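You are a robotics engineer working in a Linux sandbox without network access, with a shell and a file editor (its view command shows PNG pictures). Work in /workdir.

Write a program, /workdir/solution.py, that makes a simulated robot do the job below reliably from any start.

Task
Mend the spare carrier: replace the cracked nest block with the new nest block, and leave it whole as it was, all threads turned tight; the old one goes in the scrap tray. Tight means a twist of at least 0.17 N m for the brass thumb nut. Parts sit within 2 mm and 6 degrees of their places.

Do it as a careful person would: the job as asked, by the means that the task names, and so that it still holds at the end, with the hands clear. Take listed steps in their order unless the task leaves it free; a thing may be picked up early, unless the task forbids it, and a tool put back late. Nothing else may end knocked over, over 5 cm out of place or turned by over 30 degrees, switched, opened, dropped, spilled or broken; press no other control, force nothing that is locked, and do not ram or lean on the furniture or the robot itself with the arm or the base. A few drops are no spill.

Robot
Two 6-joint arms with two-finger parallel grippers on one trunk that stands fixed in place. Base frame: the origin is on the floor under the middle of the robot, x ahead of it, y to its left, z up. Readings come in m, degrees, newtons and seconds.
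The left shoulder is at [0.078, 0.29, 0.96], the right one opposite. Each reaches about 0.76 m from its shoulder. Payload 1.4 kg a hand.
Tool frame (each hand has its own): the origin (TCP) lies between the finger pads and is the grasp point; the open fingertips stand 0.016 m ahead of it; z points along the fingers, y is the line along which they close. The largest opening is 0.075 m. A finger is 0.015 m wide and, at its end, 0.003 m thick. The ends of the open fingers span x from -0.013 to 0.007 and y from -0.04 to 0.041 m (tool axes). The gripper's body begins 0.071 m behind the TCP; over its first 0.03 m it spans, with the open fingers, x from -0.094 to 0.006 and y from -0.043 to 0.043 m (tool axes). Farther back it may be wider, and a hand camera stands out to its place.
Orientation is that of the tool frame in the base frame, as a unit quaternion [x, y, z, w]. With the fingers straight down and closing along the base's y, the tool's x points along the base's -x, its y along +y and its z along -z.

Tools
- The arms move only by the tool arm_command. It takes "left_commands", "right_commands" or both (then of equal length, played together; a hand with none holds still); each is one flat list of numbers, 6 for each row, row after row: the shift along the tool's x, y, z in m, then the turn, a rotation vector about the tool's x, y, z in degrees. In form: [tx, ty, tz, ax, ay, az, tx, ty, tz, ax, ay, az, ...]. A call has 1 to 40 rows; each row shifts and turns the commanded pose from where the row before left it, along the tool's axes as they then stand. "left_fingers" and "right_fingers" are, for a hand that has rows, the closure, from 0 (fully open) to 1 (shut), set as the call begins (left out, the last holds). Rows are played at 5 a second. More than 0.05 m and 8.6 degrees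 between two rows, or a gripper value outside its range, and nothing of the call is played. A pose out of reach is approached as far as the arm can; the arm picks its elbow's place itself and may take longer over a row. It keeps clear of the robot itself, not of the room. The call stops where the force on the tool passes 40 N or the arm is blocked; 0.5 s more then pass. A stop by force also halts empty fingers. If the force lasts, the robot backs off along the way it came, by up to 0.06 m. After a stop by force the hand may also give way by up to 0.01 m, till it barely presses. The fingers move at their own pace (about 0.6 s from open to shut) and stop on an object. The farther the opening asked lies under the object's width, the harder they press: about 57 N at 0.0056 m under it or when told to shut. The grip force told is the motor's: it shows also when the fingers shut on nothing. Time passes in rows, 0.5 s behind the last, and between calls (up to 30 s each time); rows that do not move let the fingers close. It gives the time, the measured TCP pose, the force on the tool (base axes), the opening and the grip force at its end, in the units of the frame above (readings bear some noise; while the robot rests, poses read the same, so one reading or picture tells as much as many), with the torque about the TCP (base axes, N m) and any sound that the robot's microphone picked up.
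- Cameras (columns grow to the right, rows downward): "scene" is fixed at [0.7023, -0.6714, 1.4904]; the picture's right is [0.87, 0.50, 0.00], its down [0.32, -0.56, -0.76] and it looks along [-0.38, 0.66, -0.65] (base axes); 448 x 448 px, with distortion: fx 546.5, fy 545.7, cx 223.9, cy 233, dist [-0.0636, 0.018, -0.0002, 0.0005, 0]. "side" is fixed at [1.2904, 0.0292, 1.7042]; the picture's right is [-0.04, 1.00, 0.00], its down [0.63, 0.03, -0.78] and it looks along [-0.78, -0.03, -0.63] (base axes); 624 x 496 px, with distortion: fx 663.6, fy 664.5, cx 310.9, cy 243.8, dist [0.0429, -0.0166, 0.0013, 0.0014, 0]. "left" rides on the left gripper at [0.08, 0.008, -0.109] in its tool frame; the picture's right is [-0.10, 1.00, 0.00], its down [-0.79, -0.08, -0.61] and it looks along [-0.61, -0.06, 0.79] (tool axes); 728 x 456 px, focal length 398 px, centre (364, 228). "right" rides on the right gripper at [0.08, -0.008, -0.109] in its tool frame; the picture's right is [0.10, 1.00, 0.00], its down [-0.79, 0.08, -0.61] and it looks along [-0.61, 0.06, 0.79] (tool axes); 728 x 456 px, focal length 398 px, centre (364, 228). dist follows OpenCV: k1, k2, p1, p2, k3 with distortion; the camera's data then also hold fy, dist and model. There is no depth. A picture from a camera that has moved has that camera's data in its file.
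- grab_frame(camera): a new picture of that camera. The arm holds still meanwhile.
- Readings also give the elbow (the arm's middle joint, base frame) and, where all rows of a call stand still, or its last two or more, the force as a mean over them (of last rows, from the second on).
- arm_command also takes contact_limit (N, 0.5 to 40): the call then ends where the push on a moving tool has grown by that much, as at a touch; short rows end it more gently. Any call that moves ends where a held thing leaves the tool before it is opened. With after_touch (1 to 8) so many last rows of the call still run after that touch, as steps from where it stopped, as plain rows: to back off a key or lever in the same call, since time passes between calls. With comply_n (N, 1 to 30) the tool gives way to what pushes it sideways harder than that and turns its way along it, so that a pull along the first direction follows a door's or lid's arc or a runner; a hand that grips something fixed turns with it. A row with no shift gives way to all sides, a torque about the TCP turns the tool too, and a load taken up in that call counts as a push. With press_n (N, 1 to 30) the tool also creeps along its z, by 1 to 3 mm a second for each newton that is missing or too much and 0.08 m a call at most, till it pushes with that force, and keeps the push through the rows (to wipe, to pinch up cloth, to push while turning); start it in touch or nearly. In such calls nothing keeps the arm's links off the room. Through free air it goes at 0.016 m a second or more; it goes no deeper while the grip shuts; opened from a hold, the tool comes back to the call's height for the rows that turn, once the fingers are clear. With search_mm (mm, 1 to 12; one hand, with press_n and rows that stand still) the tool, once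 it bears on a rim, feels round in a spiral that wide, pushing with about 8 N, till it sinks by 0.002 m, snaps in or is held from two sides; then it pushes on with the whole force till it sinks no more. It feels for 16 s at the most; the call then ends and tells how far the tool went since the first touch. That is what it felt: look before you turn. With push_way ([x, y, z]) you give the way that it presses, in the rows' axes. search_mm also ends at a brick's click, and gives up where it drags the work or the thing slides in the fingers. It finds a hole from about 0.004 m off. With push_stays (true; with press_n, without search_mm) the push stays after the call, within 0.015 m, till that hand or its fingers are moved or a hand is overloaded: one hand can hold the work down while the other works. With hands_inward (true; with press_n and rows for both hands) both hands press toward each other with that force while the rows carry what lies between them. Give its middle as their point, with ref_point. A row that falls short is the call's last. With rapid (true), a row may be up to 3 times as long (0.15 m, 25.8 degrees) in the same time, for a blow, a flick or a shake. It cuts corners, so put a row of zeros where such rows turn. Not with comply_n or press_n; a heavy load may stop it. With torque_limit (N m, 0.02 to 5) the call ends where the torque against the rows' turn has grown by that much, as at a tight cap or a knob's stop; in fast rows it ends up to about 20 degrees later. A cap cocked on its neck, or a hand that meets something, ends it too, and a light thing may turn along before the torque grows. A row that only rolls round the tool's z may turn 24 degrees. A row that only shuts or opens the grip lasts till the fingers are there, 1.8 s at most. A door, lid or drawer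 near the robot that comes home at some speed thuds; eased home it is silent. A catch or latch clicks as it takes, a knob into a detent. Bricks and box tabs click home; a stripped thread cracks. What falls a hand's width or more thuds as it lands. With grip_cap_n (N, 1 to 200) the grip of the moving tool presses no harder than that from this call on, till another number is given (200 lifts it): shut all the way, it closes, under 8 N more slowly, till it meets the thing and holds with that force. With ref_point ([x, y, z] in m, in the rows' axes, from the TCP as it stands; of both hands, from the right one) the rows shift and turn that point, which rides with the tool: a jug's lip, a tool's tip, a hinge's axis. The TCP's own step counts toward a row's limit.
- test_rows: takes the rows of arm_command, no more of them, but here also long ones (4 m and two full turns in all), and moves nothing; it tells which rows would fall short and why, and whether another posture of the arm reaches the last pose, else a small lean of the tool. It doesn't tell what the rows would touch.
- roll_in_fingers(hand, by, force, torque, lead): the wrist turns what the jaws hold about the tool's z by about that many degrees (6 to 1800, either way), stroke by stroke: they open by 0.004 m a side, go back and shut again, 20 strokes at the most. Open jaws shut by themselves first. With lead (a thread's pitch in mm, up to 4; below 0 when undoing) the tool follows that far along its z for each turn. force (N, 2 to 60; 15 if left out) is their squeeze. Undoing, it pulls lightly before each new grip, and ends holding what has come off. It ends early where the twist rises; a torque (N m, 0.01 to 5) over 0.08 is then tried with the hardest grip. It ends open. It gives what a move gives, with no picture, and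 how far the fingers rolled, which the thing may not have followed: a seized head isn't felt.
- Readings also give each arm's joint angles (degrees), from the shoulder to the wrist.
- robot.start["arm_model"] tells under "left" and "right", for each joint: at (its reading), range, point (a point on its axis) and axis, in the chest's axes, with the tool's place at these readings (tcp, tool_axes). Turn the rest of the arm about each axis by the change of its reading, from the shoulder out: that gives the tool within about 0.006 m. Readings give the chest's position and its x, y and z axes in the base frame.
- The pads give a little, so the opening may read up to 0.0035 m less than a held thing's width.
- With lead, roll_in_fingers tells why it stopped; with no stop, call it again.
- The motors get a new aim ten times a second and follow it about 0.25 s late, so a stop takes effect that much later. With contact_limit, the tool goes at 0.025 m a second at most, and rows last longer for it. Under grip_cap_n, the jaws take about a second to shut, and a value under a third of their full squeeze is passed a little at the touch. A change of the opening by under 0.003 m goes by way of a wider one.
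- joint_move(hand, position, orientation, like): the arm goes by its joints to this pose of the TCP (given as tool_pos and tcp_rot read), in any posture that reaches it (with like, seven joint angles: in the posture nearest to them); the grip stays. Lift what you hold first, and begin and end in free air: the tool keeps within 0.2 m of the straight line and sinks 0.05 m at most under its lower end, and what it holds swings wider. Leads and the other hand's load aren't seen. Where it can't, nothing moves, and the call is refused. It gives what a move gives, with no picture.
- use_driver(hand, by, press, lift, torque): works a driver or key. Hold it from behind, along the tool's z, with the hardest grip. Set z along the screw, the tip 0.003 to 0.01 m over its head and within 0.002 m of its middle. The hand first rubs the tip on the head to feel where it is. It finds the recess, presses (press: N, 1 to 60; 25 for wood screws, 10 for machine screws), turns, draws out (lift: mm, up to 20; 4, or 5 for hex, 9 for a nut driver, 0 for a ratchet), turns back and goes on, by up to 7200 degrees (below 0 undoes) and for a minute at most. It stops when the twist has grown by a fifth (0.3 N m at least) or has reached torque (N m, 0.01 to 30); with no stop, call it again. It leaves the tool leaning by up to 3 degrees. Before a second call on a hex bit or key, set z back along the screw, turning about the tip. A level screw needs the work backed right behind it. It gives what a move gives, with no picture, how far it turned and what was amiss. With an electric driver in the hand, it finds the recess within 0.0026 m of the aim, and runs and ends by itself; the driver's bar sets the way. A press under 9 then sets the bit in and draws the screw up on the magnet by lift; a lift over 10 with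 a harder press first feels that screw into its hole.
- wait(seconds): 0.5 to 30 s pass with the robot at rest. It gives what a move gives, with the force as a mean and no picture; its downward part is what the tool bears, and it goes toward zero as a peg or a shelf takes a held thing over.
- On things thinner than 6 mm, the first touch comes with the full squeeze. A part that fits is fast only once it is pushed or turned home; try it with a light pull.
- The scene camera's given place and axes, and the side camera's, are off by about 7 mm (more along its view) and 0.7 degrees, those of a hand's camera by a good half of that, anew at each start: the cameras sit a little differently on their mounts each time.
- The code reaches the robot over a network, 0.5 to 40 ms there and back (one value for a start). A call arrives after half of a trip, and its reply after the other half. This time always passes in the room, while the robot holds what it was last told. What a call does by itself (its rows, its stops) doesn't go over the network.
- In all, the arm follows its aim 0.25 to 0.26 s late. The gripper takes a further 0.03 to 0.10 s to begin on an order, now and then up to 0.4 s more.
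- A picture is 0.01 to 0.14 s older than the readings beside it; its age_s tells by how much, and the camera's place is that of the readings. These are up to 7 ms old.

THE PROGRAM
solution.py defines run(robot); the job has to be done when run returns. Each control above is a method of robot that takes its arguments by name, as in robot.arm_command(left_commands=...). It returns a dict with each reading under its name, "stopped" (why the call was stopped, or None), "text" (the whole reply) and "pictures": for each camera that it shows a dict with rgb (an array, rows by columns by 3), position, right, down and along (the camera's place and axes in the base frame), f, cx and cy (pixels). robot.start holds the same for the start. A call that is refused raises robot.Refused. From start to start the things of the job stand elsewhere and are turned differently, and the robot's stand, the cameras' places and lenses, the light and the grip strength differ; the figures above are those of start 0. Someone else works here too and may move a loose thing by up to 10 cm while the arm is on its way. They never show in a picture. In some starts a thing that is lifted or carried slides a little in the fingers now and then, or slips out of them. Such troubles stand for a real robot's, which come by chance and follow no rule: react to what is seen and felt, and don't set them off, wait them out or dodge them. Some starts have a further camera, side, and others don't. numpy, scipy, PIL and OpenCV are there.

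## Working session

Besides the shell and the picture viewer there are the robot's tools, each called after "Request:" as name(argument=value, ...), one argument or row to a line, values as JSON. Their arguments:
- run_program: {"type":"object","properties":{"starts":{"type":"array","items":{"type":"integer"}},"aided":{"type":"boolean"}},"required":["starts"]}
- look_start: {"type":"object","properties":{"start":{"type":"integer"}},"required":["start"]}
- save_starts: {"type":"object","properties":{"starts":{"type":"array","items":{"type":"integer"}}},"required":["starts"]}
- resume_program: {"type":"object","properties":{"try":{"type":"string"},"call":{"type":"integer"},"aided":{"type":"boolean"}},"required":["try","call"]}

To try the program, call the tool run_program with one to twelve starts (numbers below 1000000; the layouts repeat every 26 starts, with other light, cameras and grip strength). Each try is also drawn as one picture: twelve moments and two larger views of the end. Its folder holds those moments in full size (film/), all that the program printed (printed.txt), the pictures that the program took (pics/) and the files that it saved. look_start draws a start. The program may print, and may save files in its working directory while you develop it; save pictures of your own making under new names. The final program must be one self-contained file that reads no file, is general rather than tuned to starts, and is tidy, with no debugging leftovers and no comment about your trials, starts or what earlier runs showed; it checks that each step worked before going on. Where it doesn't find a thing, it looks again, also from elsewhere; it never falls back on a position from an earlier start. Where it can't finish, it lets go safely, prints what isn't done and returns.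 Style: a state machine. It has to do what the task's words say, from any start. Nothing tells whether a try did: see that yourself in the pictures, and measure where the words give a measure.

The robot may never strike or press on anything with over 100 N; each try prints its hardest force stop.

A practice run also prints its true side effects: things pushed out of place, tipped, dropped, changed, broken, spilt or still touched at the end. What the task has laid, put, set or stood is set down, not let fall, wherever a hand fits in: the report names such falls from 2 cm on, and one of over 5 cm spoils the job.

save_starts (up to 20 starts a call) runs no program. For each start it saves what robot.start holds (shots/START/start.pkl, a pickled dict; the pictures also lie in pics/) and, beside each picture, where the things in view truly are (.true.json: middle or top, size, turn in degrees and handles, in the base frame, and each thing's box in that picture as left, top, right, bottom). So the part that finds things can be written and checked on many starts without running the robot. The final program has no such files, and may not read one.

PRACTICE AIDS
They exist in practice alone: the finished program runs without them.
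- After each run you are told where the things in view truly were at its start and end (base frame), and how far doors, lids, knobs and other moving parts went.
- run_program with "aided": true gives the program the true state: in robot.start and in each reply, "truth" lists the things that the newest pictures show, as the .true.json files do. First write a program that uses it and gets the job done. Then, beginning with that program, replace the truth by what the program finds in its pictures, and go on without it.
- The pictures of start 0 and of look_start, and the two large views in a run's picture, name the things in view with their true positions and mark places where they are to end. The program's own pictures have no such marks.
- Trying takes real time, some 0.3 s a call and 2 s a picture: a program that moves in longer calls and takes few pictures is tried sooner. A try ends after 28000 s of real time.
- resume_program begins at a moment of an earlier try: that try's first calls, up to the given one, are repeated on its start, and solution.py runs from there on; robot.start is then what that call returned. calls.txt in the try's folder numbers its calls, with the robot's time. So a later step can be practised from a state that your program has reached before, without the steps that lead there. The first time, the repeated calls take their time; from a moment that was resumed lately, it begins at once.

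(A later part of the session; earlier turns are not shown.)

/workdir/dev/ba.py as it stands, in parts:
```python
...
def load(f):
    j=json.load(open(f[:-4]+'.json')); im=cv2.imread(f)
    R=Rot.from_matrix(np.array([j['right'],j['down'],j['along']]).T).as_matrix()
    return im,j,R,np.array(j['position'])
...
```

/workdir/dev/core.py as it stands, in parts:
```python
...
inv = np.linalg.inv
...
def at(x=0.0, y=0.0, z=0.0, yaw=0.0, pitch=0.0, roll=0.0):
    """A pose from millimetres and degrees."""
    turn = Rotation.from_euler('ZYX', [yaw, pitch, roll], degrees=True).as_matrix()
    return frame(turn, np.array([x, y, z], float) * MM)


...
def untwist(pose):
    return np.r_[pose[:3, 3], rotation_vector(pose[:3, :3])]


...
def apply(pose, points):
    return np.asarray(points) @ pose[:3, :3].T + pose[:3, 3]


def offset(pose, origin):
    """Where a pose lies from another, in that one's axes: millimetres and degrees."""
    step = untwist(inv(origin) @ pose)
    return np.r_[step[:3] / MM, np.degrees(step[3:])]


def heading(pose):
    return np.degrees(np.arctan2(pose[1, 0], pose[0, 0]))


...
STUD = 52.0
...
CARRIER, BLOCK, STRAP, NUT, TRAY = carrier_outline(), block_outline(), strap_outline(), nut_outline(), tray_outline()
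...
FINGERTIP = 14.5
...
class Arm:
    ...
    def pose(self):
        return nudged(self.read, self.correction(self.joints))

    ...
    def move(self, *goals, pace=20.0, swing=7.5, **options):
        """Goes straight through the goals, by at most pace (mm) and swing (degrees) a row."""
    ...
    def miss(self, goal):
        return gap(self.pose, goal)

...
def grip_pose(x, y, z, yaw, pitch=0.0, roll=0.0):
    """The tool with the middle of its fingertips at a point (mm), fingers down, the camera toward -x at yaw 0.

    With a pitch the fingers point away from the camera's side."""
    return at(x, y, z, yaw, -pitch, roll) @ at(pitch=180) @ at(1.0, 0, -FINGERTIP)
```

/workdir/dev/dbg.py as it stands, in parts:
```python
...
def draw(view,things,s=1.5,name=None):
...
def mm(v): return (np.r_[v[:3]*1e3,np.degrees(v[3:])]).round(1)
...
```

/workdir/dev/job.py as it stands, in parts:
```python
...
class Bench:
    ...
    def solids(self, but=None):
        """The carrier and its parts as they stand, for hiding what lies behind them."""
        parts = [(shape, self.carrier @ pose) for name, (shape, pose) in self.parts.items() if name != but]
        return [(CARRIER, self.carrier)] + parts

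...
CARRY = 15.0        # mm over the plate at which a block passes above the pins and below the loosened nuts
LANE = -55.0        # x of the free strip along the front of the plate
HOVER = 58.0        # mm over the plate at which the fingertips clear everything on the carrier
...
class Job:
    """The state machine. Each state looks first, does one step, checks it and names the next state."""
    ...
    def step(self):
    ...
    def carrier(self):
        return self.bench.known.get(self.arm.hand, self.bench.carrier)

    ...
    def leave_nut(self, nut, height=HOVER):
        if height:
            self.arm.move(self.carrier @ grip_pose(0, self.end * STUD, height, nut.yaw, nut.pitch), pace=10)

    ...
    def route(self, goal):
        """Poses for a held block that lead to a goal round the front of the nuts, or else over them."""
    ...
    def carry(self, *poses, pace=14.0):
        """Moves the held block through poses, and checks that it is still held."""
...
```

```bash
cd /workdir; cat dev/job.py; cat dev/dbg.py
```

```text
from core import *


# ---------------------------------------------------------------- what is known of the bench

BLOCK_FACES = [(x, y, 24) for x in (-18, -11, 11, 18) for y in (-18, -9, 0, 9, 18)]
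TRAY_FLOOR = [(x, y, 4) for x in (-45, 0, 45) for y in (-58, -29, 0, 29, 58)]
TRAY_FLOOR_HEIGHT = 4.0
OLD, NEW = 'brown', 'yellow'


def forward_of(pose, direction=0.0):
    """The pose of a thing that looks the same when turned by half a turn, with its x nearer to the direction."""
    return pose if abs(wrap(heading(pose) - direction)) <= 90 else pose @ at(yaw=180)


def first(found):
    return next((item for item in found if item is not None), None)


class Bench:
    """Finds the things in pictures, and keeps the poses of the carrier and its parts."""

    def __init__(self, robot):
        self.robot = robot
        self.cameras = [name for name in ('scene', 'side') if name in robot.start['pictures']]
        self.carrier, self.known = None, {}
        self.parts = {'block': (BLOCK, np.eye(4))}
        for end in (1, -1):
            self.parts['strap', end] = STRAP, at(0, end * STUD, STRAP_FOOT)
            self.parts['nut', end] = NUT, at(0, end * STUD, STRAP_TOP)
        self.unsure = set()

    def overviews(self):
        for name in self.cameras:
            yield View(self.robot.grab_frame(camera=name)['pictures'][name])

    def solids(self, but=None):
        """The carrier and its parts as they stand, for hiding what lies behind them."""
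        parts = [(shape, self.carrier @ pose) for name, (shape, pose) in self.parts.items() if name != but]
        return [(CARRIER, self.carrier)] + parts

    def assembly(self):
        """The outline of the carrier with those parts whose place is certain."""
        shape = Outline([(CARRIER, np.eye(4))] + [part for name, part in self.parts.items() if name not in self.unsure])
        shape.parts += [self.parts[name] for name in self.unsure if name in self.parts]
        return shape

    def spot_carrier(self, view):
        """The carrier anywhere in a picture, starting from patches that may be a nut or the old block."""
        shape = self.assembly()
        seeds = [(place, (-STUD, STUD)) for place in view.patches('yellow', PLATE + 0.03, 700)[:6]]
        seeds += [(place, (0,)) for place in view.patches(OLD, PLATE + 0.02, 2400)[:3]]
        for place, shifts in seeds:
            poses = [level(place, PLATE, yaw) @ at(y=y) for yaw in range(-90, 90, 5) for y in shifts]
            pose, share, count = view.match(shape, poses, 12, spread(10, 8, 2, 3))
            if share > 0.55 and count > 200:
                return pose
        return None

    def see(self, arm, held=()):
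        """A picture from the hand, by which the carrier's pose and the arm's errors are put right."""
        view, shape, pose = arm.look(), self.assembly(), None
        known = self.known.get(arm.hand)
        if known is not None:
            pose, share, count = view.match(shape, [known @ at(z=z) for z in (-3, 0, 3)], 7, spread(5, 4, 1, 1.5), held)
        if known is None or share < 0.55 or count < 80:
            near = self.carrier if known is None else known
            poses = [near @ at(z=z, yaw=yaw) for yaw in range(-12, 13, 3) for z in (-15, -5, 5, 15)]
            pose, share, count = view.match(shape, poses, 46, spread(20, 15, 4, 5), held)
            if share < 0.55 or count < 120:
                pose = self.spot_carrier(view)
        if pose is None:
            self.known.pop(arm.hand, None)
            raise Trouble('the carrier is not where it was last seen')
        moved = known is None or (np.abs(offset(pose, known))[[0, 1, 5]] > (6, 6, 2.5)).any()
        if moved and known is not None:
            self.known.clear()
        self.carrier = self.known[arm.hand] = arm.learn(levelled(pose, PLATE) if moved else known, pose, moved)
        view.pose = self.carrier @ inv(pose) @ view.pose
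        return view

    def nut_rise(self, view, end):
        """How far (mm) a nut stands above its seat."""
        others = self.solids(('nut', end))
        poses = [self.carrier @ at(0, end * STUD, STRAP_TOP + rise) for rise in np.arange(-1, 9, 0.5)]
        start = view.search(NUT, poses, blur=1, others=others)[0]
        pose, share, count = view.fit(NUT, start, spread(0.1, 3, 0.1, 0.01), (3, 2, 2), others)
        if share < 0.5 or count < 25:
            raise Trouble('a thumb nut is not seen on its stud')
        height = offset(pose, self.carrier)[2]
        self.parts['nut', end] = NUT, at(0, end * STUD, height)
        return height - STRAP_TOP

    def strap_state(self, view, end):
        """How far (degrees) a strap's heel is swung toward the robot, and its height (mm) over the plate."""
        others, fits = self.solids(('strap', end)), []
        poses = [self.carrier @ self.strap_pose(end, angle, height)
                 for angle in range(-30, 150, 2) for height in self.strap_rests(angle)]
        for start in view.search(STRAP, poses, blur=2, others=others, keep=5):
            fits.append(view.fit(STRAP, start, spread(0.4, 1.5, 1.5, 3), (4, 3, 2, 2), others))
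        pose, share, count = max(fits, key=lambda fit: fit[1] * fit[2] ** 0.5)
        if share < 0.5 or count < 25:
            raise Trouble('a strap clamp is not seen on its stud')
        local = inv(self.carrier) @ pose
        angle, height = wrap(end * heading(local) - 60, 180) + 60, local[2, 3] / MM
        self.parts['strap', end] = STRAP, self.strap_pose(end, angle, height)
        return angle, height

    @staticmethod
    def strap_rests(angle):
        """The heights at which a strap may lie: on its support, on the support's lugs, or on the plate."""
        return [height for height, low, high in ((10, -8, 8), (14, -30, -2), (14, 2, 80), (0, 70, 110),
                                                 (10, 70, 80), (14, 100, 150)) if low <= angle <= high]

    @staticmethod
    def strap_pose(end, angle, height):
        """A strap's pose on the carrier, with y toward its heel."""
        return at(0, end * STUD, height, end * angle + (0 if end > 0 else 180))

    def block_near(self, view, colour, poses, reach, sigma):
        pose, share, count = view.match(BLOCK, poses, reach, sigma, self.solids('block'))
        return pose if share > 0.52 and count > 60 and view.share_of(colour, pose, BLOCK_FACES) > 0.5 else None

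    def spot_block(self, view, colour, near=None):
        """A loose block anywhere in a picture, standing on the bench, in a tray or on the carrier."""
        places = view.patches(colour, TABLE + 0.02, 4200)[:5]
        if near is not None:
            places = sorted(places + [near[:2, 3]], key=lambda place: np.linalg.norm(place - near[:2, 3]))
        heights = TABLE + 0.003, TABLE + 0.014, PLATE + 0.003
        return first(self.block_near(view, colour, [level(place, z, yaw) for yaw in range(-90, 90, 6) for z in heights],
                                     24, spread(10, 10, 6, 4)) for place in places)

    def tray_near(self, view, poses, reach, others=()):
        pose, share, count = view.match(TRAY, poses, reach, spread(10, 3, 1, 3), self.solids() + list(others))
        found = share > 0.36 and count > 40 and view.share_of('orange', pose, TRAY_FLOOR) > 0.5
        return levelled(pose, TABLE) if found else None

    def spot_tray(self, view):
        return first(self.tray_near(view, [level(place, TABLE, yaw) for yaw in range(-90, 90, 4)], 20)
                     for place in view.patches('orange', TABLE + 0.02, 21000)[:2])


# ---------------------------------------------------------------- the job

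LOOSE = 5.35        # mm that a nut is undone: the strap clears its lugs and the nut stays on the thread
PITCH = 1.0         # mm of a nut's thread
TIGHT = 0.17        # N m
NUT_GRIP, STRAP_GRIP, BLOCK_GRIP = 30.0, 40.0, 50.0
SWUNG = 88.0        # degrees that a strap is swung to free the block
CARRY = 15.0        # mm over the plate at which a block passes above the pins and below the loosened nuts
LANE = -55.0        # x of the free strip along the front of the plate
HOVER = 58.0        # mm over the plate at which the fingertips clear everything on the carrier
ROOM = 5.0          # degrees that every joint keeps from its limit
OWN_HAND = {1: 'left', -1: 'right'}


class Job:
    """The state machine. Each state looks first, does one step, checks it and names the next state."""
    TRIES = 5

    def __init__(self, robot):
        self.robot, self.bench = robot, Bench(robot)
        self.arms = {hand: Arm(robot, hand) for hand in ('left', 'right')}
        self.arm, self.parked = self.arms['left'], set()
        self.end, self.wanted = 1, OLD
        self.block, self.tray, self.in_hand = None, None, None
        self.tight = {1: True, -1: True}
        self.left_to_do = ['free the cracked block', 'put it in the scrap tray', 'seat the new block',
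                           'clamp it and tighten the nuts']
        self.state, self.failures = 'survey', {}

    def run(self):
        while self.state != 'finish':
            self.step()
        for arm in self.arms.values():
            self.guarded(self.park, arm)
        print('Not done: %s.' % '; '.join(self.left_to_do) if self.left_to_do else 'The carrier is mended.')

    def step(self):
        try:
            self.state = getattr(self, self.state)()
        except (Trouble, self.robot.Refused) as trouble:
            print('%s: %s' % (self.state, trouble))
            key = self.state, self.end, self.wanted
            self.failures[key] = self.failures.get(key, 0) + 1
            self.guarded(self.let_go)
            self.guarded(self.back_off)
            if self.failures[key] >= self.TRIES:
                self.state = 'finish'
            elif self.state in ('scrap', 'seat', 'hand_over'):
                self.state = 'pick'

    def guarded(self, action, *arguments):
        for _ in range(2):
            try:
                return action(*arguments)
            except (Trouble, self.robot.Refused) as trouble:
                print('%s: %s' % (action.__name__, trouble))

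    def done(self, step):
        if step in self.left_to_do:
            self.left_to_do.remove(step)

    # ------------------------------------------------------------ getting about

    @property
    def carrier(self):
        return self.bench.known.get(self.arm.hand, self.bench.carrier)

    def let_go(self):
        """Sets a held block down on whatever lies below it, and frees the fingers."""
        arm = self.arm
        if self.in_hand is not None and arm.opening > 30:
            for _ in range(12):
                before = arm.pose
                arm.move(lifted(before, -9), pace=3)
                if before[2, 3] - arm.pose[2, 3] < 3 * MM:
                    break
            self.block = arm.pose @ self.in_hand
        self.in_hand = None
        arm.jaws(min(75, max(arm.opening + 12, 34)))

    def back_off(self):
        arm = self.arm
        rise = (PLATE - arm.pose[2, 3]) / MM + HOVER + FINGERTIP
        if rise > 0 and arm.posture(lifted(arm.pose, rise)) is not None:
            arm.move(lifted(arm.pose, rise), pace=10)
        elif rise > 0:
            arm.follow([arm.raised(arm.joints, arm.pose[2, 3] + rise * MM * part / 6) for part in range(1, 7)])
        if arm.astray:
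            arm.restart()

    def park(self, arm):
        if arm.hand not in self.parked:
            side = 1 if arm.hand == 'left' else -1
            arm.travel(grip_pose(250, 470 * side, 1000, 30 * side))
            self.parked.add(arm.hand)

    def use(self, hand):
        """Makes way for an arm; one that has not seen the carrier yet looks at it from well above."""
        self.park(self.arms['left' if hand == 'right' else 'right'])
        self.parked.discard(hand)
        self.arm = self.arms[hand]
        for attempt in range(3):
            if hand in self.bench.known:
                break
            if attempt:
                self.park(self.arm)
                self.parked.discard(hand)
                self.find_carrier()
            self.view_from_above(self.bench.carrier, (0, 35, -35)[attempt])
            self.guarded(self.bench.see, self.arm)
        if hand not in self.bench.known:
            raise Trouble('the %s hand does not see the carrier' % hand)
        return self.arm

    def view_from_above(self, thing, turn=0.0):
        """Brings the open hand to where its camera looks down on a thing."""
        arm = self.arm
        x, y = thing[:2, 3] - arm.chain.points[0, :2]
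        facing = level(thing[:2, 3], PLATE, np.degrees(np.arctan2(y, x)))
        pose = first(pose for ahead in (15, -25, -65, -105, -145) for pitch in (12, 22)
                     for pose in [facing @ grip_pose(ahead, 0, 95, turn, pitch)] if arm.room(pose) > ROOM)
        if pose is None:
            raise Trouble('the %s hand cannot get near enough to look' % arm.hand)
        if arm.opening < 70:
            arm.jaws(75)
        arm.travel(pose)

    def find_carrier(self):
        pose = first(self.bench.spot_carrier(view) for view in self.bench.overviews())
        if pose is not None:
            self.bench.carrier = levelled(pose, PLATE)
        return pose is not None

    # ------------------------------------------------------------ states

    def survey(self):
        """Finds the carrier, from the fixed cameras or else by looking along the bench."""
        for arm in self.arms.values():
            self.park(arm)
        if not self.find_carrier():
            pose = first(self.bench.spot_carrier(view) for view in self.sweep())
            if pose is None:
                raise Trouble('the carrier is not to be seen')
            self.bench.carrier = levelled(pose, PLATE)
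        return 'loosen'

    def sweep(self):
        """Pictures from the hands, from several places over the bench."""
        for hand, side in (('left', 1), ('right', -1)):
            self.park(self.arms['left' if hand == 'right' else 'right'])
            self.parked.discard(hand)
            self.arm = self.arms[hand]
            self.arm.jaws(75)
            for yaw in (-40, -10, 20):
                self.arm.travel(at(0, 300 * side, 0, yaw * side) @ grip_pose(420, 0, 980, 0, 15))
                yield self.arm.look()

    def loosen(self):
        """Undoes a thumb nut as far as its thread safely allows."""
        self.tight[self.end] = False
        nut = self.reach_nut(1)
        for _ in range(8):
            if nut.rise > LOOSE - 0.12:
                self.leave_nut(nut)
                return 'swing_out'
            self.run_nut(nut, LOOSE)
        raise Trouble('the thumb nut does not come loose')

    def swing_out(self):
        """Lifts a strap out of its support and lays it crosswise beside the block."""
        self.swing(SWUNG, 0.0)
        if self.end > 0:
            self.end = -1
            return 'loosen'
        self.done('free the cracked block')
        self.block = self.carrier
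        return 'pick'

    def pick(self):
        """Takes the wanted block, wherever it is, with a hand that can also bring it to its goal."""
< truncated lines 324-558 >
...            twists.append(arm.moment[2] - idle)
                if np.mean(twists[-2:]) > 1.7 * TIGHT or len(twists) > 3 and np.median(twists[-4:]) > 1.3 * TIGHT:
                    arm.jaws(39)
                    if self.bench.nut_rise(self.bench.see(arm), self.end) > 1.0:
                        raise Trouble('the thumb nut is stiff but stands above its seat')
                    return
            arm.jaws(39)
            if np.median(twists) > 0.5 * TIGHT:
                force += 7
        raise Trouble('the thumb nut does not get tight')

    # ------------------------------------------------------------ the straps

    def heel_pose(self, pitch, angle, height, carrier=None):
        """The fingers across a strap's heel, leaning outward so that they keep off the nut."""
        carrier = self.carrier if carrier is None else carrier
        return carrier @ Bench.strap_pose(self.end, angle, height) @ grip_pose(0, 20.3, 10.8, -90, pitch)

    def swing(self, goal, rest):
        """Takes a strap by its heel, lifts it against the nut, swings it to an angle and lays it down."""
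        bench, end = self.bench, self.end
        arm = self.use(OWN_HAND[end])
        pitch = first(pitch for pitch in (33, 37, 41) if arm.room(
            *[self.heel_pose(pitch, angle, height) for angle in (0, 45, 90) for height in (0, 40)]) > ROOM)
        if pitch is None:
            raise Trouble('a strap clamp is out of reach')
        bench.unsure.add(('strap', end))
        arm.jaws(33)
        angle = wrap(end * heading(bench.parts['strap', end][1]) - 60, 180) + 60
        for _ in range(3):
            arm.travel(self.heel_pose(pitch, angle, 42))
            view, before = bench.see(arm), angle
            angle, height = bench.strap_state(view, end)
            if abs(angle - before) < 15:
                break
        if not self.lies(angle, height, goal, rest):
            top = STRAP_FOOT + bench.nut_rise(view, end)
            self.take_heel(pitch, angle, height)
            self.lift_heel(pitch, angle, top)
            turn = np.linspace(angle, goal, int(abs(goal - angle) / 7) + 2)[1:]
            arm.move(*[self.heel_pose(pitch, step, top + 4) for step in turn])
            self.lay_heel(pitch, goal, rest, top)
            arm.jaws(31)
            arm.move(self.heel_pose(pitch, goal, rest) @ at(z=-22), self.heel_pose(pitch, goal, 42), pace=8)
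            angle, height = bench.strap_state(bench.see(arm), end)
        if not self.lies(angle, height, goal, rest):
            raise Trouble('the strap lies at %.0f degrees and %.0f mm, not at %.0f and %.0f' % (angle, height, goal, rest))
        bench.unsure.discard(('strap', end))

    @staticmethod
    def lies(angle, height, goal, rest):
        return abs(angle - goal) < (4.2 if rest else 6) and abs(height - rest) < 2

    def take_heel(self, pitch, angle, height):
        arm = self.arm
        arm.move(self.heel_pose(pitch, angle, height) @ at(z=-14), pace=10)
        arm.settle(self.heel_pose(pitch, angle, height) @ at(z=-14), 1.5, 2, 4)
        self.bench.see(arm)
        arm.move(self.heel_pose(pitch, angle, height), pace=4)
        arm.settle(self.heel_pose(pitch, angle, height), 1.2, 1.0, 4)
        arm.jaws(0, STRAP_GRIP)
        self.check_heel()

    def check_heel(self):
        if not 16.5 < self.arm.opening < 21:
            raise Trouble('the fingers are %.0f mm apart, not on the strap' % self.arm.opening)

    def heel_height(self, pitch, angle):
        return offset(self.arm.pose @ inv(self.heel_pose(pitch, angle, 0)) @ self.carrier, self.carrier)[2]

    def lift_heel(self, pitch, angle, top):
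        arm = self.arm
        start = self.bench.parts['strap', self.end][1][2, 3] - arm.pose[2, 3]
        for extra in (4, 7):
            arm.move(self.heel_pose(pitch, angle, top + extra), pace=4)
            self.bench.see(arm)
            self.check_heel()
            if (start + arm.pose[2, 3]) / MM > top - 1.0:
                return
        raise Trouble('the strap does not rise to the nut')

    def lay_heel(self, pitch, angle, rest, top):
        """Lowers the strap; where it stays on a lug or an edge, it is rocked to and fro."""
        arm = self.arm
        self.check_heel()
        self.bench.see(arm)
        arm.settle(self.heel_pose(pitch, angle, top - 0.5), 1.0, 2.5, 3)
        for rock in (0, 4, -4, 8, -8):
            arm.move(self.heel_pose(pitch, angle + rock, rest - 2), pace=4)
            if rock:
                arm.move(self.heel_pose(pitch, angle, rest - 2), pace=4)
            if arm.miss(self.heel_pose(pitch, angle, rest))[2] > -2 * MM:
                break
        arm.settle(self.heel_pose(pitch, angle, rest), 1.2, 3, 2)

    # ------------------------------------------------------------ the blocks

    @staticmethod
    def block_grip(block, pitch):
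        """The fingers on the two ends of a block's raised middle."""
        return block @ grip_pose(3, 0, 18, 0, pitch)

    def over(self, block, pitch):
        return self.block_grip(level(block[:2, 3], PLATE + (HOVER - 18) * MM, heading(block)), pitch)

    def in_tray(self, block):
        x, y, z = offset(block, self.tray)[:3]
        return abs(x) < 48 and abs(y) < 60 and z < 20

    def seated(self, block):
        miss = offset(forward_of(block, heading(self.carrier)), self.carrier)
        return (np.abs(miss) < (1.5, 1.5, 1.5, 2, 2.5, 2.5)).all()

    def find_tray(self, near=None):
        """Finds the scrap tray, with the arms out of the way if need be."""
        bench = self.bench
        self.tray = first(bench.spot_tray(view) for view in bench.overviews())
        if self.tray is None and self.in_hand is None:
            for arm in self.arms.values():
                self.park(arm)
            self.tray = first(bench.spot_tray(view) for views in (bench.overviews(), self.sweep()) for view in views)
        if self.tray is None:
            self.carry(*self.route(self.carrier @ at(LANE, 0, CARRY))) if self.in_hand is not None else None
            raise Trouble('the scrap tray is not to be seen')

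    def find_block(self):
        """Finds a loose block: where it was last, else by the fixed cameras, else by looking along the bench."""
        bench, last, self.block = self.bench, self.block, None
        if last is not None and self.arm.hand not in self.parked:
            self.view_from_above(last)
            self.block = bench.spot_block(self.arm.look(), self.wanted, last)
        if self.block is not None:
            return
        for views in (bench.overviews(), self.cleared(), self.sweep()):
            rough = first(bench.spot_block(view, self.wanted) for view in views)
            if rough is not None:
                self.use(min(self.arms, key=lambda hand: np.linalg.norm(self.arms[hand].chain.points[0, :2] - rough[:2, 3])))
                self.view_from_above(rough)
                self.block = bench.spot_block(self.arm.look(), self.wanted, rough)
                if self.block is not None:
                    return
        raise Trouble('the %s block is not to be seen' % self.wanted)

    def cleared(self):
        """Pictures from the fixed cameras with both arms out of the way."""
        for arm in self.arms.values():
            self.park(arm)
        yield from self.bench.overviews()

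    def see_block(self):
        """The block's pose afresh, from the hand above it."""
        bench, arm = self.bench, self.arm
        if 'block' in bench.parts:
            bench.see(arm)
            return self.carrier @ bench.parts['block'][1]
        view = arm.look()
        poses = [self.block @ at(z=z, yaw=yaw) for z in (-4, 0, 4) for yaw in (-6, -3, 0, 3, 6)]
        pose = bench.block_near(view, self.wanted, poses, 16, spread(8, 4, 2, 4))
        if pose is None:
            raise Trouble('the block is no longer where it was')
        upright = np.degrees(np.arccos(pose[2, 2])) < 4
        return levelled(pose, pose[2, 3]) if upright else pose

    def spot_in_tray(self, arm, tray, in_hand):
        """Where in the scrap tray the arm can best set the block down, or None."""
        spots = []
        for x, y in ((0, 0), (-8, 0), (0, 20), (0, -20), (-8, 20), (-8, -20)):
            for yaw in range(-75, 76, 15):
                spot = level(apply(forward_of(tray), (x * MM, y * MM, 0))[:2], TABLE + TRAY_FLOOR_HEIGHT * MM, yaw)
                room = arm.room(*[lifted(spot, z) @ inv(in_hand) for z in (0, 55)])
                if room > ROOM:
                    spots.append((min(room, 18) - 0.3 * abs(x) - 0.1 * abs(y) - 0.03 * abs(yaw), len(spots), spot))
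        return max(spots)[2] if spots else None

    def plan_pick(self):
        """The hand, its pitch and its heading for taking the block, and whether it gets to the goal with it."""
        plans = []
        for hand, arm in self.arms.items():
            carrier = self.bench.known.get(hand, self.bench.carrier)
            for block in (self.block, self.block @ at(yaw=180)):
                for pitch in (28, 33, 38):
                    grip = self.block_grip(block, pitch)
                    room = arm.room(grip, self.over(block, pitch))
                    camera = offset(grip @ arm.mount, carrier)
                    if room < ROOM or camera[2] < 75 and np.hypot(camera[0], abs(camera[1]) - STUD) < 55:
                        continue
                    in_hand = inv(grip) @ block
                    if self.wanted == OLD:
                        direct = self.spot_in_tray(arm, self.tray, in_hand) is not None
                    else:
                        direct = arm.room(*[carrier @ at(z=z) @ inv(in_hand) for z in (0, 38)]) > ROOM
                    worth = 100 * direct + min(room, 15) - pitch + 5 * (hand == self.arm.hand) - 0.05 * abs(heading(block))
                    plans.append((worth, hand, pitch, heading(block), direct))
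        if not plans:
            raise Trouble('the block is out of reach')
        return max(plans)[1:]

    def route(self, goal):
        """Poses for a held block that lead to a goal round the front of the nuts, or else over them."""
        start = self.arm.pose @ self.in_hand
        (x0, y0), (x1, y1) = offset(start, self.carrier)[:2], offset(goal, self.carrier)[:2]
        turn = heading(self.carrier)
        if np.hypot(x1 - x0, y1 - y0) < 30 or min(abs(y0), abs(y1)) > 115 and y0 * y1 > 0:
            return [goal]
        between = abs(x0) < 25 and abs(y0) < 5 and abs(wrap(heading(start) - turn)) < 6
        if not between and x0 > LANE + 10 and abs(y0) < 125:
            high = PLATE + 0.05
            return [level(start[:2, 3], high, heading(start)), level(goal[:2, 3], high, heading(goal)), goal]
        height = max(start[2, 3], goal[2, 3]) if not between else PLATE + CARRY * MM
        entry = level(apply(self.carrier, (LANE * MM, np.clip(y0, -125, 125) * MM, 0))[:2], height, turn)
        leave = level(apply(self.carrier, (LANE * MM, np.clip(y1, -100, 100) * MM, 0))[:2], goal[2, 3], turn)
        return [entry, leave, goal]

    def carry(self, *poses, pace=14.0):
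        """Moves the held block through poses, and checks that it is still held."""
        arm = self.arm
        try:
            arm.move(*[pose @ inv(self.in_hand) for pose in poses], pace=pace)
        finally:
            self.block = arm.pose @ self.in_hand
        if arm.opening < 38:
            raise Trouble('the block has slipped out of the fingers')

    def hold_at(self, pose, within):
        self.carry(self.carrier @ pose, pace=6)
        self.arm.settle(self.carrier @ pose @ inv(self.in_hand), within, 1.2)

    def measure_in_hand(self, view):
        """Finds how the block sits in the fingers, where it may have slid or tipped."""
        tool = self.arm.pose
        held = tool @ self.in_hand
        pinch = inv(held) @ tool @ at(z=8)
        poses = [held @ pinch @ at(pitch=pitch) @ inv(pinch) @ at(z=z) for pitch in range(-18, 19, 3) for z in (-6, -3, 0, 3)]
        sigma = np.r_[np.array([4, 1.0, 4]) * MM, np.radians([1.5, 6, 1.5])]
        pose, share, count = view.match(BLOCK, poses, 6, sigma)
        if share < 0.45 or count < 40:
            raise Trouble('the block is not seen in the fingers')
        self.in_hand = inv(view.pose @ inv(self.arm.mount)) @ pose

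    def see_held(self):
        self.measure_in_hand(self.bench.see(self.arm, [(BLOCK, self.arm.pose @ self.in_hand)]))

    def press_home(self):
        """Lowers the block from just over the pins, circling a little if it does not sink; tells if it is down."""
        for radius in (0, 1.2, 2.4):
            circle = [at(radius * np.cos(a), radius * np.sin(a), 2) for a in np.arange(8 * (radius > 0)) * np.pi / 4]
            self.carry(*[self.carrier @ pose for pose in circle + [at(z=-3)]], pace=2.5)
            if offset(self.block, self.carrier)[2] < 2:
                self.see_held()
                miss = offset(self.arm.pose @ self.in_hand, self.carrier)
                if miss[2] < 1.5 and np.abs(miss[3:5]).max() < 3:
                    return True
        return False

    def set_down(self, spot):
        """Presses the block lightly on to what bears it, lets go and lifts the hand clear."""
        arm = self.arm
        self.carry(lifted(spot, -3), pace=3)
        arm.move(arm.pose)
        arm.jaws(57)
        self.in_hand = None
        arm.move(lifted(arm.pose, 20), pace=7)
        self.back_off()


def run(robot):
    Job(robot).run()
import sys,pickle
sys.path.append('/workdir/dev')
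import numpy as np, cv2
np.set_printoptions(suppress=True,linewidth=200,precision=2)
def draw(view,things,s=1.5,name=None):
    from core import apply,inv
    im=cv2.resize(view.rgb[...,::-1],None,fx=s,fy=s,interpolation=cv2.INTER_CUBIC)
    cols=[(0,255,0),(255,0,255),(0,0,255),(255,255,0),(255,128,0),(0,255,255),(255,255,255)]
    for i,(sh,P) in enumerate(things):
        ok=view.unhidden(sh,P,[t for j,t in enumerate(things) if j!=i]); px=view.project(apply(inv(view.pose)@P,sh.points)); ok&=view.free[view.cells(px)]>0
        for p in px[ok]: cv2.circle(im,tuple(np.round(((p+.5)*s-.5)*16).astype(int).tolist()),12,cols[i%7],-1,cv2.LINE_AA,4)
    if name: cv2.imwrite(name,im)
    return im
def mm(v): return (np.r_[v[:3]*1e3,np.degrees(v[3:])]).round(1)
import time,os
class Count:
    """counts the calls, logs them"""
    def __init__(s,robot,n=0): s.r=robot; s.n=n; s.start=robot.start; s.Refused=robot.Refused; s.t0=time.time()
    def __getattr__(s,name):
        f=getattr(s.r,name)
        def g(**k):
            s.n+=1; return f(**k)
        return g
    def __reduce__(s): return (int,(s.n,))
def checkpoint(w,tag):
    v=getattr(w,'v',None); w.v=None
    pickle.dump(w,open(tag+'.pkl','wb')); w.v=v; print('CHECKPOINT',tag,'call',w.robot.n,'real',round(time.time()-w.robot.t0))
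def restore(robot,path):
    w=pickle.load(open(path,'rb')); w.robot=Count(robot,w.robot)
    for a in w.arms.values(): a.robot=w.robot
    return w
```

```bash
cd /workdir; sed -n 318,562p dev/job.py
```

```text
        self.done('free the cracked block')
        self.block = self.carrier
        return 'pick'

    def pick(self):
        """Takes the wanted block, wherever it is, with a hand that can also bring it to its goal."""
        bench = self.bench
        if self.wanted == OLD:
            self.find_tray()
        if 'block' in bench.parts:
            self.block = self.carrier @ bench.parts['block'][1]
        else:
            self.find_block()
        if self.wanted == OLD and self.in_tray(self.block):
            return self.scrapped()
        hand, pitch, turn, direct = self.plan_pick()
        arm = self.use(hand)
        if 'block' in bench.parts:
            self.block = self.carrier @ bench.parts['block'][1]
        arm.jaws(58)
        self.block = forward_of(self.block, turn)
        arm.travel(self.over(self.block, pitch))
        self.block = forward_of(self.see_block(), turn)
        arm.move(lifted(self.block_grip(self.block, pitch), 18))
        arm.settle(lifted(self.block_grip(self.block, pitch), 18), 1.5, 3)
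        self.block = forward_of(self.see_block(), turn)
        grip = self.block_grip(self.block, pitch)
        arm.move(grip, pace=5)
        arm.settle(grip, 2, 1.5, 3)
        arm.jaws(0, BLOCK_GRIP)
        bench.parts.pop('block', None)
        if not 40 < arm.opening < 46.5:
            raise Trouble('the fingers shut to %.0f mm, not on the block' % arm.opening)
        self.in_hand = inv(arm.pose) @ self.block
        self.block = level(self.block[:2, 3], max(self.block[2, 3] + 0.006, PLATE + CARRY * MM), heading(self.block))
        self.carry(self.block, pace=4)
        arm.settle(self.block @ inv(self.in_hand), 2.5, 2, 3)
        return 'hand_over' if not direct else 'scrap' if self.wanted == OLD else 'seat'

    def scrap(self):
        """Sets the cracked block down in the scrap tray."""
        arm = self.arm
        for _ in range(3):
            spot = self.spot_in_tray(arm, self.tray, self.in_hand)
            if spot is None:
                raise Trouble('the scrap tray is out of reach')
            above = level(spot[:2, 3], PLATE + 0.021, heading(spot))
            self.carry(*self.route(above))
            view = arm.look()
            self.measure_in_hand(view)
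            tray = self.bench.tray_near(view, [self.tray @ at(yaw=yaw) for yaw in range(-12, 13, 3)], 30,
                                        [(BLOCK, arm.pose @ self.in_hand)])
            before, self.tray = self.tray, tray
            if tray is None:
                self.find_tray(before)
            if np.linalg.norm(self.tray[:2, 3] - before[:2, 3]) < 0.04:
                break
        spot = self.spot_in_tray(arm, self.tray, self.in_hand)
        if spot is None:
            raise Trouble('the scrap tray is out of reach')
        self.carry(level(spot[:2, 3], above[2, 3], heading(spot)), lifted(spot, 6), pace=6)
        self.set_down(spot)
        self.block = self.bench.spot_block(arm.look(), OLD, spot)
        if self.block is None or not self.in_tray(self.block):
            raise Trouble('the cracked block is not seen in the scrap tray')
        return self.scrapped()

    def scrapped(self):
        self.done('put it in the scrap tray')
        self.wanted, self.block = NEW, None
        return 'pick'

    def hand_over(self):
        """Sets the block down on the front of the plate, where either hand can take it."""
        spot = self.carrier @ at(LANE)
        self.carry(*self.route(lifted(spot, CARRY)))
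        self.see_held()
        spot = self.carrier @ at(LANE)
        self.carry(lifted(spot, 6), pace=5)
        self.set_down(spot)
        return 'pick'

    def seat(self):
        """Slides the new block in under the nuts and lowers it on to the two pins."""
        arm = self.arm
        self.carry(*self.route(self.carrier @ at(LANE, 0, CARRY)))
        self.see_held()
        self.hold_at(at(-36, 0, CARRY), 1.5)
        for _ in range(4):
            self.hold_at(at(0, 0, CARRY - 1), 1.0)
            for _ in range(4):
                self.see_held()
                miss = offset(arm.pose @ self.in_hand, self.carrier)
                if np.hypot(*miss[:2]) + 0.55 * abs(miss[5]) < 0.9 and miss[2] < 12.5:
                    break
                self.hold_at(at(0, 0, 10.5), 0.45)
            if self.press_home():
                break
        else:
            self.carry(self.carrier @ at(0, 0, CARRY), self.carrier @ at(LANE, 0, CARRY), pace=6)
            raise Trouble('the new block does not go on to the pins')
        self.set_down(self.carrier)
        view = self.bench.see(arm)
        self.block = self.bench.block_near(view, NEW, [self.carrier @ at(z=z) for z in (0, 4, 8)], 5, spread(3, 4, 4, 3))
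        if self.block is None or not self.seated(self.block):
            raise Trouble('the new block is not seen sitting flat on the pins')
        self.bench.parts['block'] = BLOCK, np.eye(4)
        self.done('seat the new block')
        self.end = 1
        return 'swing_in'

    def swing_in(self):
        """Lifts a strap, swings its toe over the block and lowers its heel into the support."""
        self.swing(0.0, STRAP_FOOT)
        return 'tighten'

    def tighten(self):
        """Runs a thumb nut down, and then turns it by steps till the twist is felt to be enough."""
        nut = self.reach_nut(-1)
        for _ in range(8):
            if nut.rise < 0.4:
                break
            self.run_nut(nut, 0.25)
        else:
            raise Trouble('the thumb nut does not run down')
        self.leave_nut(nut, 0)
        self.snug(nut)
        self.tight[self.end] = True
        self.leave_nut(nut)
        if self.tight[-self.end]:
            return 'inspect'
        self.end = -self.end
        return 'swing_in'

    def inspect(self):
        """Looks the whole carrier over, and goes back to whatever is not right."""
        bench = self.bench
        arm = self.use(self.arm.hand)
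        self.view_from_above(self.carrier)
        view = bench.see(arm)
        block = bench.block_near(view, NEW, [self.carrier], 4, spread(3, 3, 3, 3))
        if block is None or not self.seated(block):
            raise Trouble('the new block is not seen in its place')
        for self.end in (1, -1):
            angle, height = bench.strap_state(view, self.end)
            if abs(angle) > 6 or abs(height - STRAP_FOOT) > 2 or bench.nut_rise(view, self.end) > 1.5:
                raise Trouble('a clamp does not sit as it should')
        self.done('clamp it and tighten the nuts')
        return 'finish'

    # ------------------------------------------------------------ the nuts

    def plan_turns(self, pitches, enough):
        """The hand, pitch and range of yaw with which the nut is best turned."""
        plans, yaws = [], np.arange(-170, 171, 5)
        for hand in OWN_HAND[self.end], OWN_HAND[-self.end]:
            carrier = self.bench.known.get(hand, self.bench.carrier)
            for pitch in pitches:
                run = []
                for yaw in yaws:
                    poses = [carrier @ grip_pose(0, self.end * STUD, z, yaw, pitch) for z in (28, HOVER - 8)]
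                    run = run + [yaw] if self.arms[hand].room(*poses) > ROOM + 2 else []
                    if len(run) > 8:
                        worth = min(run[-1] - run[0], enough) - 5 * pitch + 40 * (hand == self.arm.hand)
                        plans.append((worth + 0.01 * len(run), hand, pitch, float(run[0]), float(run[-1])))
        if not plans:
            raise Trouble('a thumb nut is out of reach')
        return max(plans)[1:]

    def nut_pose(self, nut, yaw, above=0.0):
        height = STRAP_TOP + max(nut.rise, 0) + 4.5 + 8 * np.sin(np.radians(nut.pitch)) + above
        return self.carrier @ grip_pose(0, self.end * STUD, height, yaw, nut.pitch)

    def reach_nut(self, way):
        """Puts the open fingers round the nut, ready for a stroke: way is 1 to undo it and -1 to do it up."""
        hand, pitch, low, high = self.plan_turns((10, 15, 20, 25), 220)
        arm, nut = self.use(hand), SimpleNamespace(pitch=pitch, way=way, rise=0.0, yaw=0.0)
        nut.start, nut.stop = (low, high)[::way]
        self.bench.unsure.add(('nut', self.end))
        arm.jaws(39)
        for nut.yaw in (nut.stop, (low + high) / 2, nut.start):
            arm.travel(self.carrier @ grip_pose(0, self.end * STUD, HOVER - 4, nut.yaw, pitch))
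            view = self.bench.see(arm)
        nut.rise = self.bench.nut_rise(view, self.end)
        arm.settle(self.nut_pose(nut, nut.yaw, 16), 2, 3)
        arm.move(self.nut_pose(nut, nut.yaw), pace=5)
        return nut

    def leave_nut(self, nut, height=HOVER):
        if height:
            self.arm.move(self.carrier @ grip_pose(0, self.end * STUD, height, nut.yaw, nut.pitch), pace=10)

    def roll(self, nut, yaw, holding, **options):
        """Turns the hand about the stud: with the thread if it holds the nut, else in a low arch."""
        count = int(abs(yaw - nut.yaw) / (16 if holding else 20)) + 1
        poses, start, rise = [], nut.yaw, nut.rise
        for share in np.arange(1, count + 1) / count:
            nut.yaw = start + share * (yaw - start)
            nut.rise = rise + holding * (nut.yaw - start) / 360 * PITCH
            poses.append(self.nut_pose(nut, nut.yaw, 0 if holding else 2 * min(1, 4 * share, 4 * (1 - share))))
        self.arm.move(*poses, swing=24, **options)

    def take_nut(self, nut, yaw, force):
        if nut.yaw != yaw:
            self.roll(nut, yaw, False)
        self.arm.settle(self.nut_pose(nut, yaw), 2.2, 1.7, 4)
        self.arm.jaws(0, force)
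        if not 20.5 < self.arm.opening < 26:
            raise Trouble('the fingers shut to %.0f mm, not on the nut' % self.arm.opening)

    def run_nut(self, nut, goal):
        """Up to three strokes toward a height of the nut; then the count of turns is checked by a picture."""
        for _ in range(3):
            wanted = (goal - nut.rise) * nut.way / PITCH * 360
            if wanted < 30:
                break
            self.take_nut(nut, nut.start, NUT_GRIP)
            self.roll(nut, nut.start + nut.way * min(wanted, abs(nut.stop - nut.start)), True)
            self.arm.jaws(39)
        seen = self.bench.nut_rise(self.bench.see(self.arm), self.end)
        nut.rise = float(np.clip(nut.rise, seen - 0.2, seen + 0.2))

    def snug(self, nut):
        """Tightens by small steps; the twist is the reading less that of the same steps with an empty hand."""
        arm, middle = self.arm, (nut.start + nut.stop) / 2
        half = min(45, (nut.start - nut.stop) / 2)
        yaws = np.linspace(middle + half, middle - half, 9)
        self.roll(nut, yaws[0], False)
        arm.settle(self.nut_pose(nut, yaws[0]), 2.2, 1.7, 4)
        friction = []
        for yaw in yaws[1:]:
            self.roll(nut, yaw, False, rest=3)
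            friction.append(arm.moment[2])
        friction = np.convolve(np.pad(friction, 1, 'edge'), [0.25, 0.5, 0.25], 'valid')
        force = NUT_GRIP
        for _ in range(7):
            self.take_nut(nut, yaws[0], force)
            twists = []
            for yaw, idle in zip(yaws[1:], friction):
                self.roll(nut, yaw, True, rest=3)
                twists.append(arm.moment[2] - idle)
                if np.mean(twists[-2:]) > 1.7 * TIGHT or len(twists) > 3 and np.median(twists[-4:]) > 1.3 * TIGHT:
                    arm.jaws(39)
                    if self.bench.nut_rise(self.bench.see(arm), self.end) > 1.0:
                        raise Trouble('the thumb nut is stiff but stands above its seat')
```

```bash
cd /workdir; sed -n 335,412p dev/core.py; cat dev/plan_test.py; nproc; free -g
```

```text
            maps = np.array(maps)
            self.edge_maps[blur] = (maps - 0.6 * maps.mean(0) - 0.05) * self.free
        return self.edge_maps[blur]

    def search(self, shape, poses, reach=0.0, step=1.5, blur=2, others=(), keep=1):
        """The best matches among the poses, each also shifted by up to reach (mm) along its x and y."""
        line = np.arange(-int(reach / step), int(reach / step) + 1) * step * MM
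        shifts = np.array([(x, y, 0) for x in line for y in line])
        maps, found = self.edges(blur), []
        sparse = np.arange(len(shape.points)) % (1 + len(shape.points) // 400) == 0
        for pose in poses:
            chosen = self.unhidden(shape, pose, others) & sparse
            normals = self.normals(shape, pose, chosen)[1]
            channel = np.rint(np.arctan2(normals[:, 1], normals[:, 0]) * 8 / np.pi).astype(int) % 8
            local = inv(self.pose) @ pose
            points = apply(local, shape.points[chosen])[None] + (shifts @ local[:3, :3].T)[:, None]
            scores = maps[(channel, *self.cells(self.project(points.astype(np.float32))))].sum(1)
            found.append((scores.max(), pose @ frame(np.eye(3), shifts[scores.argmax()])))
        return [pose for _, pose in sorted(found, key=lambda item: -item[0])[:keep]]

    def nearest_edges(self, pixels, normals, brighter, radius):
        """How far along its normal each point's edge lies (pixels), and how distinct that edge is."""
        steps = np.arange(-radius - 1, radius + 1.01, 0.5)
        profile = 0
        for aside in (-1.5, 0, 1.5):
            grid = (pixels + aside * normals[:, ::-1] * (-1, 1))[:, None] + steps[:, None] * normals[:, None]
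            profile = profile + cv2.remap(self.lab, grid.astype(np.float32), None, cv2.INTER_LINEAR) / 3
        change = profile[:, 2:] - profile[:, :-2]
        size = np.linalg.norm(change, axis=2) * (change[..., 0] * brighter[:, None] >= 0)
        before, middle, after, steps = size[:, :-2], size[:, 1:-1], size[:, 2:], steps[2:-2]
        strength = middle / (middle + 4) * ((middle >= before) & (middle > after) & (middle > 1))
        best = np.arange(len(size)), (strength * np.exp(-0.5 * (steps / (0.8 * radius)) ** 2)).argmax(1)
        bend = np.minimum(before[best] - 2 * middle[best] + after[best], -1e-6)
        return steps[best[1]] + (0.25 * (before[best] - after[best]) / bend).clip(-0.25, 0.25), strength[best]

    def fit(self, shape, pose, sigma, radii=(6, 4, 3, 2, 2), others=(), prior=None):
        """Fits the outline to the picture's edges, held near the prior pose by sigma.

        Gives the pose, the share of the visible outline that lies on edges, and its number of points."""
        back = inv(pose if prior is None else prior)
        for radius in radii:
            chosen = self.unhidden(shape, pose, others)
            chosen &= self.free[self.cells(self.project(apply(inv(self.pose) @ pose, shape.points)))] > 0
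            if chosen.sum() < 8:
                return pose, 0.0, 0
            pixels, normals, brighter = self.normals(shape, pose, chosen)
            offsets, weights = self.nearest_edges(pixels, normals, brighter, radius)
            targets, own = pixels + offsets[:, None] * normals, shape.points[chosen]
            for turn in range(6):
                local = inv(self.pose) @ pose
                points = apply(local, own)
                miss = ((targets - self.project(points)) * normals).sum(1)
                slope = np.c_[normals, -(normals * points[:, :2]).sum(1) / points[:, 2]]
                slope = (slope * self.focal[0] / points[:, 2:]) @ local[:3, :3]
                slope = np.c_[slope, np.cross(own, slope)]
                trust = weights / (1 + (miss / max(0.6, 0.5 * radius * 0.7 ** turn)) ** 2) ** 2
                normal = slope.T @ (slope * trust[:, None]) + np.diag(sigma ** -2.0)
                pose = pose @ twist(np.linalg.solve(normal, slope.T @ (trust * miss) - untwist(back @ pose) / sigma ** 2))
        return pose, float(((np.abs(miss) < 0.9) & (weights > 0.25)).mean()), int(chosen.sum())

    def match(self, shape, poses, reach, sigma, others=()):
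        """Searches and then fits; gives the best of the fits."""
        scale = self.focal[0] * MM / np.linalg.norm(poses[0][:3, 3] - self.pose[:3, 3])
        step = 2.0 if reach > 10 else 1.0
        blur = int(np.clip(round(0.6 * step * scale), 1, 3))
        starts = self.search(shape, poses, reach, step, blur, others, keep=3)
        radii = (3 * blur + 1, 2 * blur + 1, blur + 1, 2, 2)
        return max((self.fit(shape, start, sigma, radii, others) for start in starts), key=lambda fit: fit[1] * fit[2] ** 0.5)


def level(place, height, yaw=0.0):
    """An upright pose at a place on the bench (m)."""
    return frame(at(yaw=yaw)[:3, :3], (place[0], place[1], height))


def levelled(pose, height):
    return level(pose[:2, 3], height, heading(pose))

import sys; sys.path.append('/workdir/dev')
from job import *; from dbg import *
import json,glob,time
def truth(s):
    T={}
    for f in glob.glob(f'/workdir/shots/{s}/pics/*.true.json'):
        for t in json.load(open(f))['things']:
            if 'centre' in t: T[t['name']]=t
    return T
class Fake:
    def __init__(s,d): s.start=d
    def grab_frame(s,camera): return s.start
def P(t,z): return level(t['centre'],z,wrap(t['yaw']+90,180))
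if __name__=='__main__':
  for s in range(26):
    d=pickle.load(open(f'/workdir/shots/{s}/start.pkl','rb')); T=truth(s); j=Job(Fake(d)); t0=time.time()
    C=P(T['spare carrier'],PLATE)@at(8); j.bench.carrier=C; o=[s,(C[:2,3]*1e3).round()]
    for j.end in (1,-1):
        j.arm=j.arms[OWN_HAND[j.end]]
        o.append(j.plan_turns((10,15,20,25),220))
        o.append([round(j.arm.room(*[j.heel_pose(p,a,h) for a in (0,45,90) for h in (0,40)])) for p in (33,37,41)])
    j.tray=P(T['scrap tray'],TABLE)@at(8); j.block=C; j.wanted=OLD; p=j.plan_pick(); o.append((p[0],p[1],round(p[2]),p[3]))
    j.block=P(T['new nest block'],T['new nest block']['centre'][2]-.014); j.wanted=NEW; p=j.plan_pick(); o.append((p[0],p[1],round(p[2]),bool(p[3])))
    print(*o,round(time.time()-t0,1))
2
               total        used        free      shared  buff/cache   available
Mem:               3           0           3           0           0           3
Swap:              0           0           0
```

```bash
cd /workdir; cat > dev/devrun.py <<'EOF'
import sys; sys.path.append('/workdir/dev')
import time, traceback, pickle, os
import job, core
from job import *
from dbg import *
VERB=[True]
def log(*a): print(*a, flush=True)
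class Log(Count):
    """logs calls"""
    def __getattr__(s,name):
        f=getattr(s.r,name)
        def g(**k):
            s.n+=1; r=f(**k); s.clock=r.get('clock',getattr(s,'clock',0)); s.last=r
            if r.get('stopped'): log('   STOP call',s.n,r['stopped'])
            return r
        return g
J=[None]
def patch(cls,name,after):
    f=getattr(cls,name)
    def g(self,*a,**k):
        r=f(self,*a,**k); after(self,r,*a,**k); return r
    g.__name__=name; setattr(cls,name,g)
def n(): return J[0].robot.n if J[0] else 0
def rel(arm):
    j=J[0]; C=j.bench.known.get(arm.hand,j.bench.carrier)
    if C is None: return None
    return (apply(inv(C)@arm.pose@at(-1,0,FINGERTIP),np.zeros(3))*1e3).round(1)
def a_see(b,view,arm,held=()):
    log(f'   [{n()}] see {arm.hand} C',(b.carrier[:2,3]*1e3).round(1),round(heading(b.carrier),1),'tip',rel(arm),'F',arm.force.round(1),'op',round(arm.opening,1))
    if VERB[0]: draw(view,b.solids()+list(held),1.0,f'v{n():04d}.jpg')
patch(Bench,'see',a_see)
patch(Bench,'nut_rise',lambda b,r,v,e: log(f'   [{n()}] nut {e} rise {r:.2f}'))
patch(Bench,'strap_state',lambda b,r,v,e: log(f'   [{n()}] strap {e}',np.round(r,1)))
def a_block(b,r,view,colour,*a):
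    log(f'   [{n()}] block_near {colour}',None if r is None else ((r[:3,3]*1e3).round(1),'rel',offset(r,b.carrier).round(1)))
    if r is not None and VERB[0]: draw(view,[(BLOCK,r)],1.0,f'b{n():04d}.jpg')
patch(Bench,'block_near',a_block)
def a_tray(b,r,view,*a):
    log(f'   [{n()}] tray_near',None if r is None else ((r[:3,3]*1e3).round(1),round(heading(r),1)))
    if r is not None and VERB[0]: draw(view,[(TRAY,r)],1.0,f't{n():04d}.jpg')
patch(Bench,'tray_near',a_tray)
patch(Arm,'settle',lambda a,r,goal,*x,**k: log(f'   [{n()}] settle miss',mm(a.miss(goal)),'F',a.force.round(1)))
patch(Arm,'jaws',lambda a,r,o,*x,**k: log(f'   [{n()}] jaws {o} -> {a.opening:.1f} tip',rel(a),'F',a.force.round(1)) if o==0 else None)
def a_held(j,r,view):
    log(f'   [{n()}] held rel',offset(j.arm.pose@j.in_hand,j.carrier).round(1),'in hand',mm(untwist(j.in_hand)))
    if VERB[0]: draw(view,[(BLOCK,view.pose@inv(j.arm.mount)@j.in_hand)],1.0,f'h{n():04d}.jpg')
patch(Job,'measure_in_hand',a_held)
patch(Job,'plan_turns',lambda j,r,*a: log('   plan_turns',r))
patch(Job,'plan_pick',lambda j,r,*a: log('   plan_pick',r))
def a_roll(j,r,nut,yaw,holding,**o):
    if o.get('rest'): log(f'   [{n()}] roll {yaw:.0f} hold {holding} Mz {j.arm.moment[2]:.3f} F',j.arm.force.round(1))
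patch(Job,'roll',a_roll)
def go(robot,ck=None,until=None,setup=None,verbose=True,tries=None):
    VERB[0]=verbose
    if ck:
        j=pickle.load(open(ck,'rb')); j.robot=Log(robot,j.robot); j.bench.robot=j.robot
        for a in j.arms.values(): a.robot=j.robot
    else:
        j=Job(Log(robot))
    J[0]=j
    if tries: j.TRIES=tries
    if setup: setup(j)
    try:
        while j.state!='finish':
            log(f'== {j.state} end {j.end} {j.wanted} call {j.robot.n} clock {j.robot.__dict__.get("clock",0):.0f} real {time.time()-j.robot.t0:.0f}')
            pickle.dump(j,open(f'ck{j.robot.n}.pkl','wb'))
            if until and until(j): return j
            j.step()
        j.run()
    except Exception:
        traceback.print_exc(file=sys.stdout)
    log(f'== end call {j.robot.n} clock {j.robot.__dict__.get("clock",0):.0f} real {time.time()-j.robot.t0:.0f}')
    return j
EOF
python3 - <<'EOF'
import re
p='/workdir/dev/job.py'; s=open(p).read()
s=s.replace("        self.leave_nut(nut, 0)\n","")
s=s.replace("""    def leave_nut(self, nut, height=HOVER):
        if height:
            self.arm.move(self.carrier @ grip_pose(0, self.end * STUD, height, nut.yaw, nut.pitch), pace=10)""","""    def leave_nut(self, nut):
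        self.arm.move(self.carrier @ grip_pose(0, self.end * STUD, HOVER, nut.yaw, nut.pitch), pace=10)""")
s=s.replace("""            self.carry(*self.route(self.carrier @ at(LANE, 0, CARRY))) if self.in_hand is not None else None
""","""            if self.in_hand is not None:
                self.carry(*self.route(self.carrier @ at(LANE, 0, CARRY)))
""")
open(p,'w').write(s)
EOF
cat > solution.py <<'EOF'
import sys; sys.path.append('/workdir/dev')
from devrun import *
def run(robot):
    go(robot,tries=2)
EOF
cd dev; python3 -c "import devrun"
```

```text
(no output)
```

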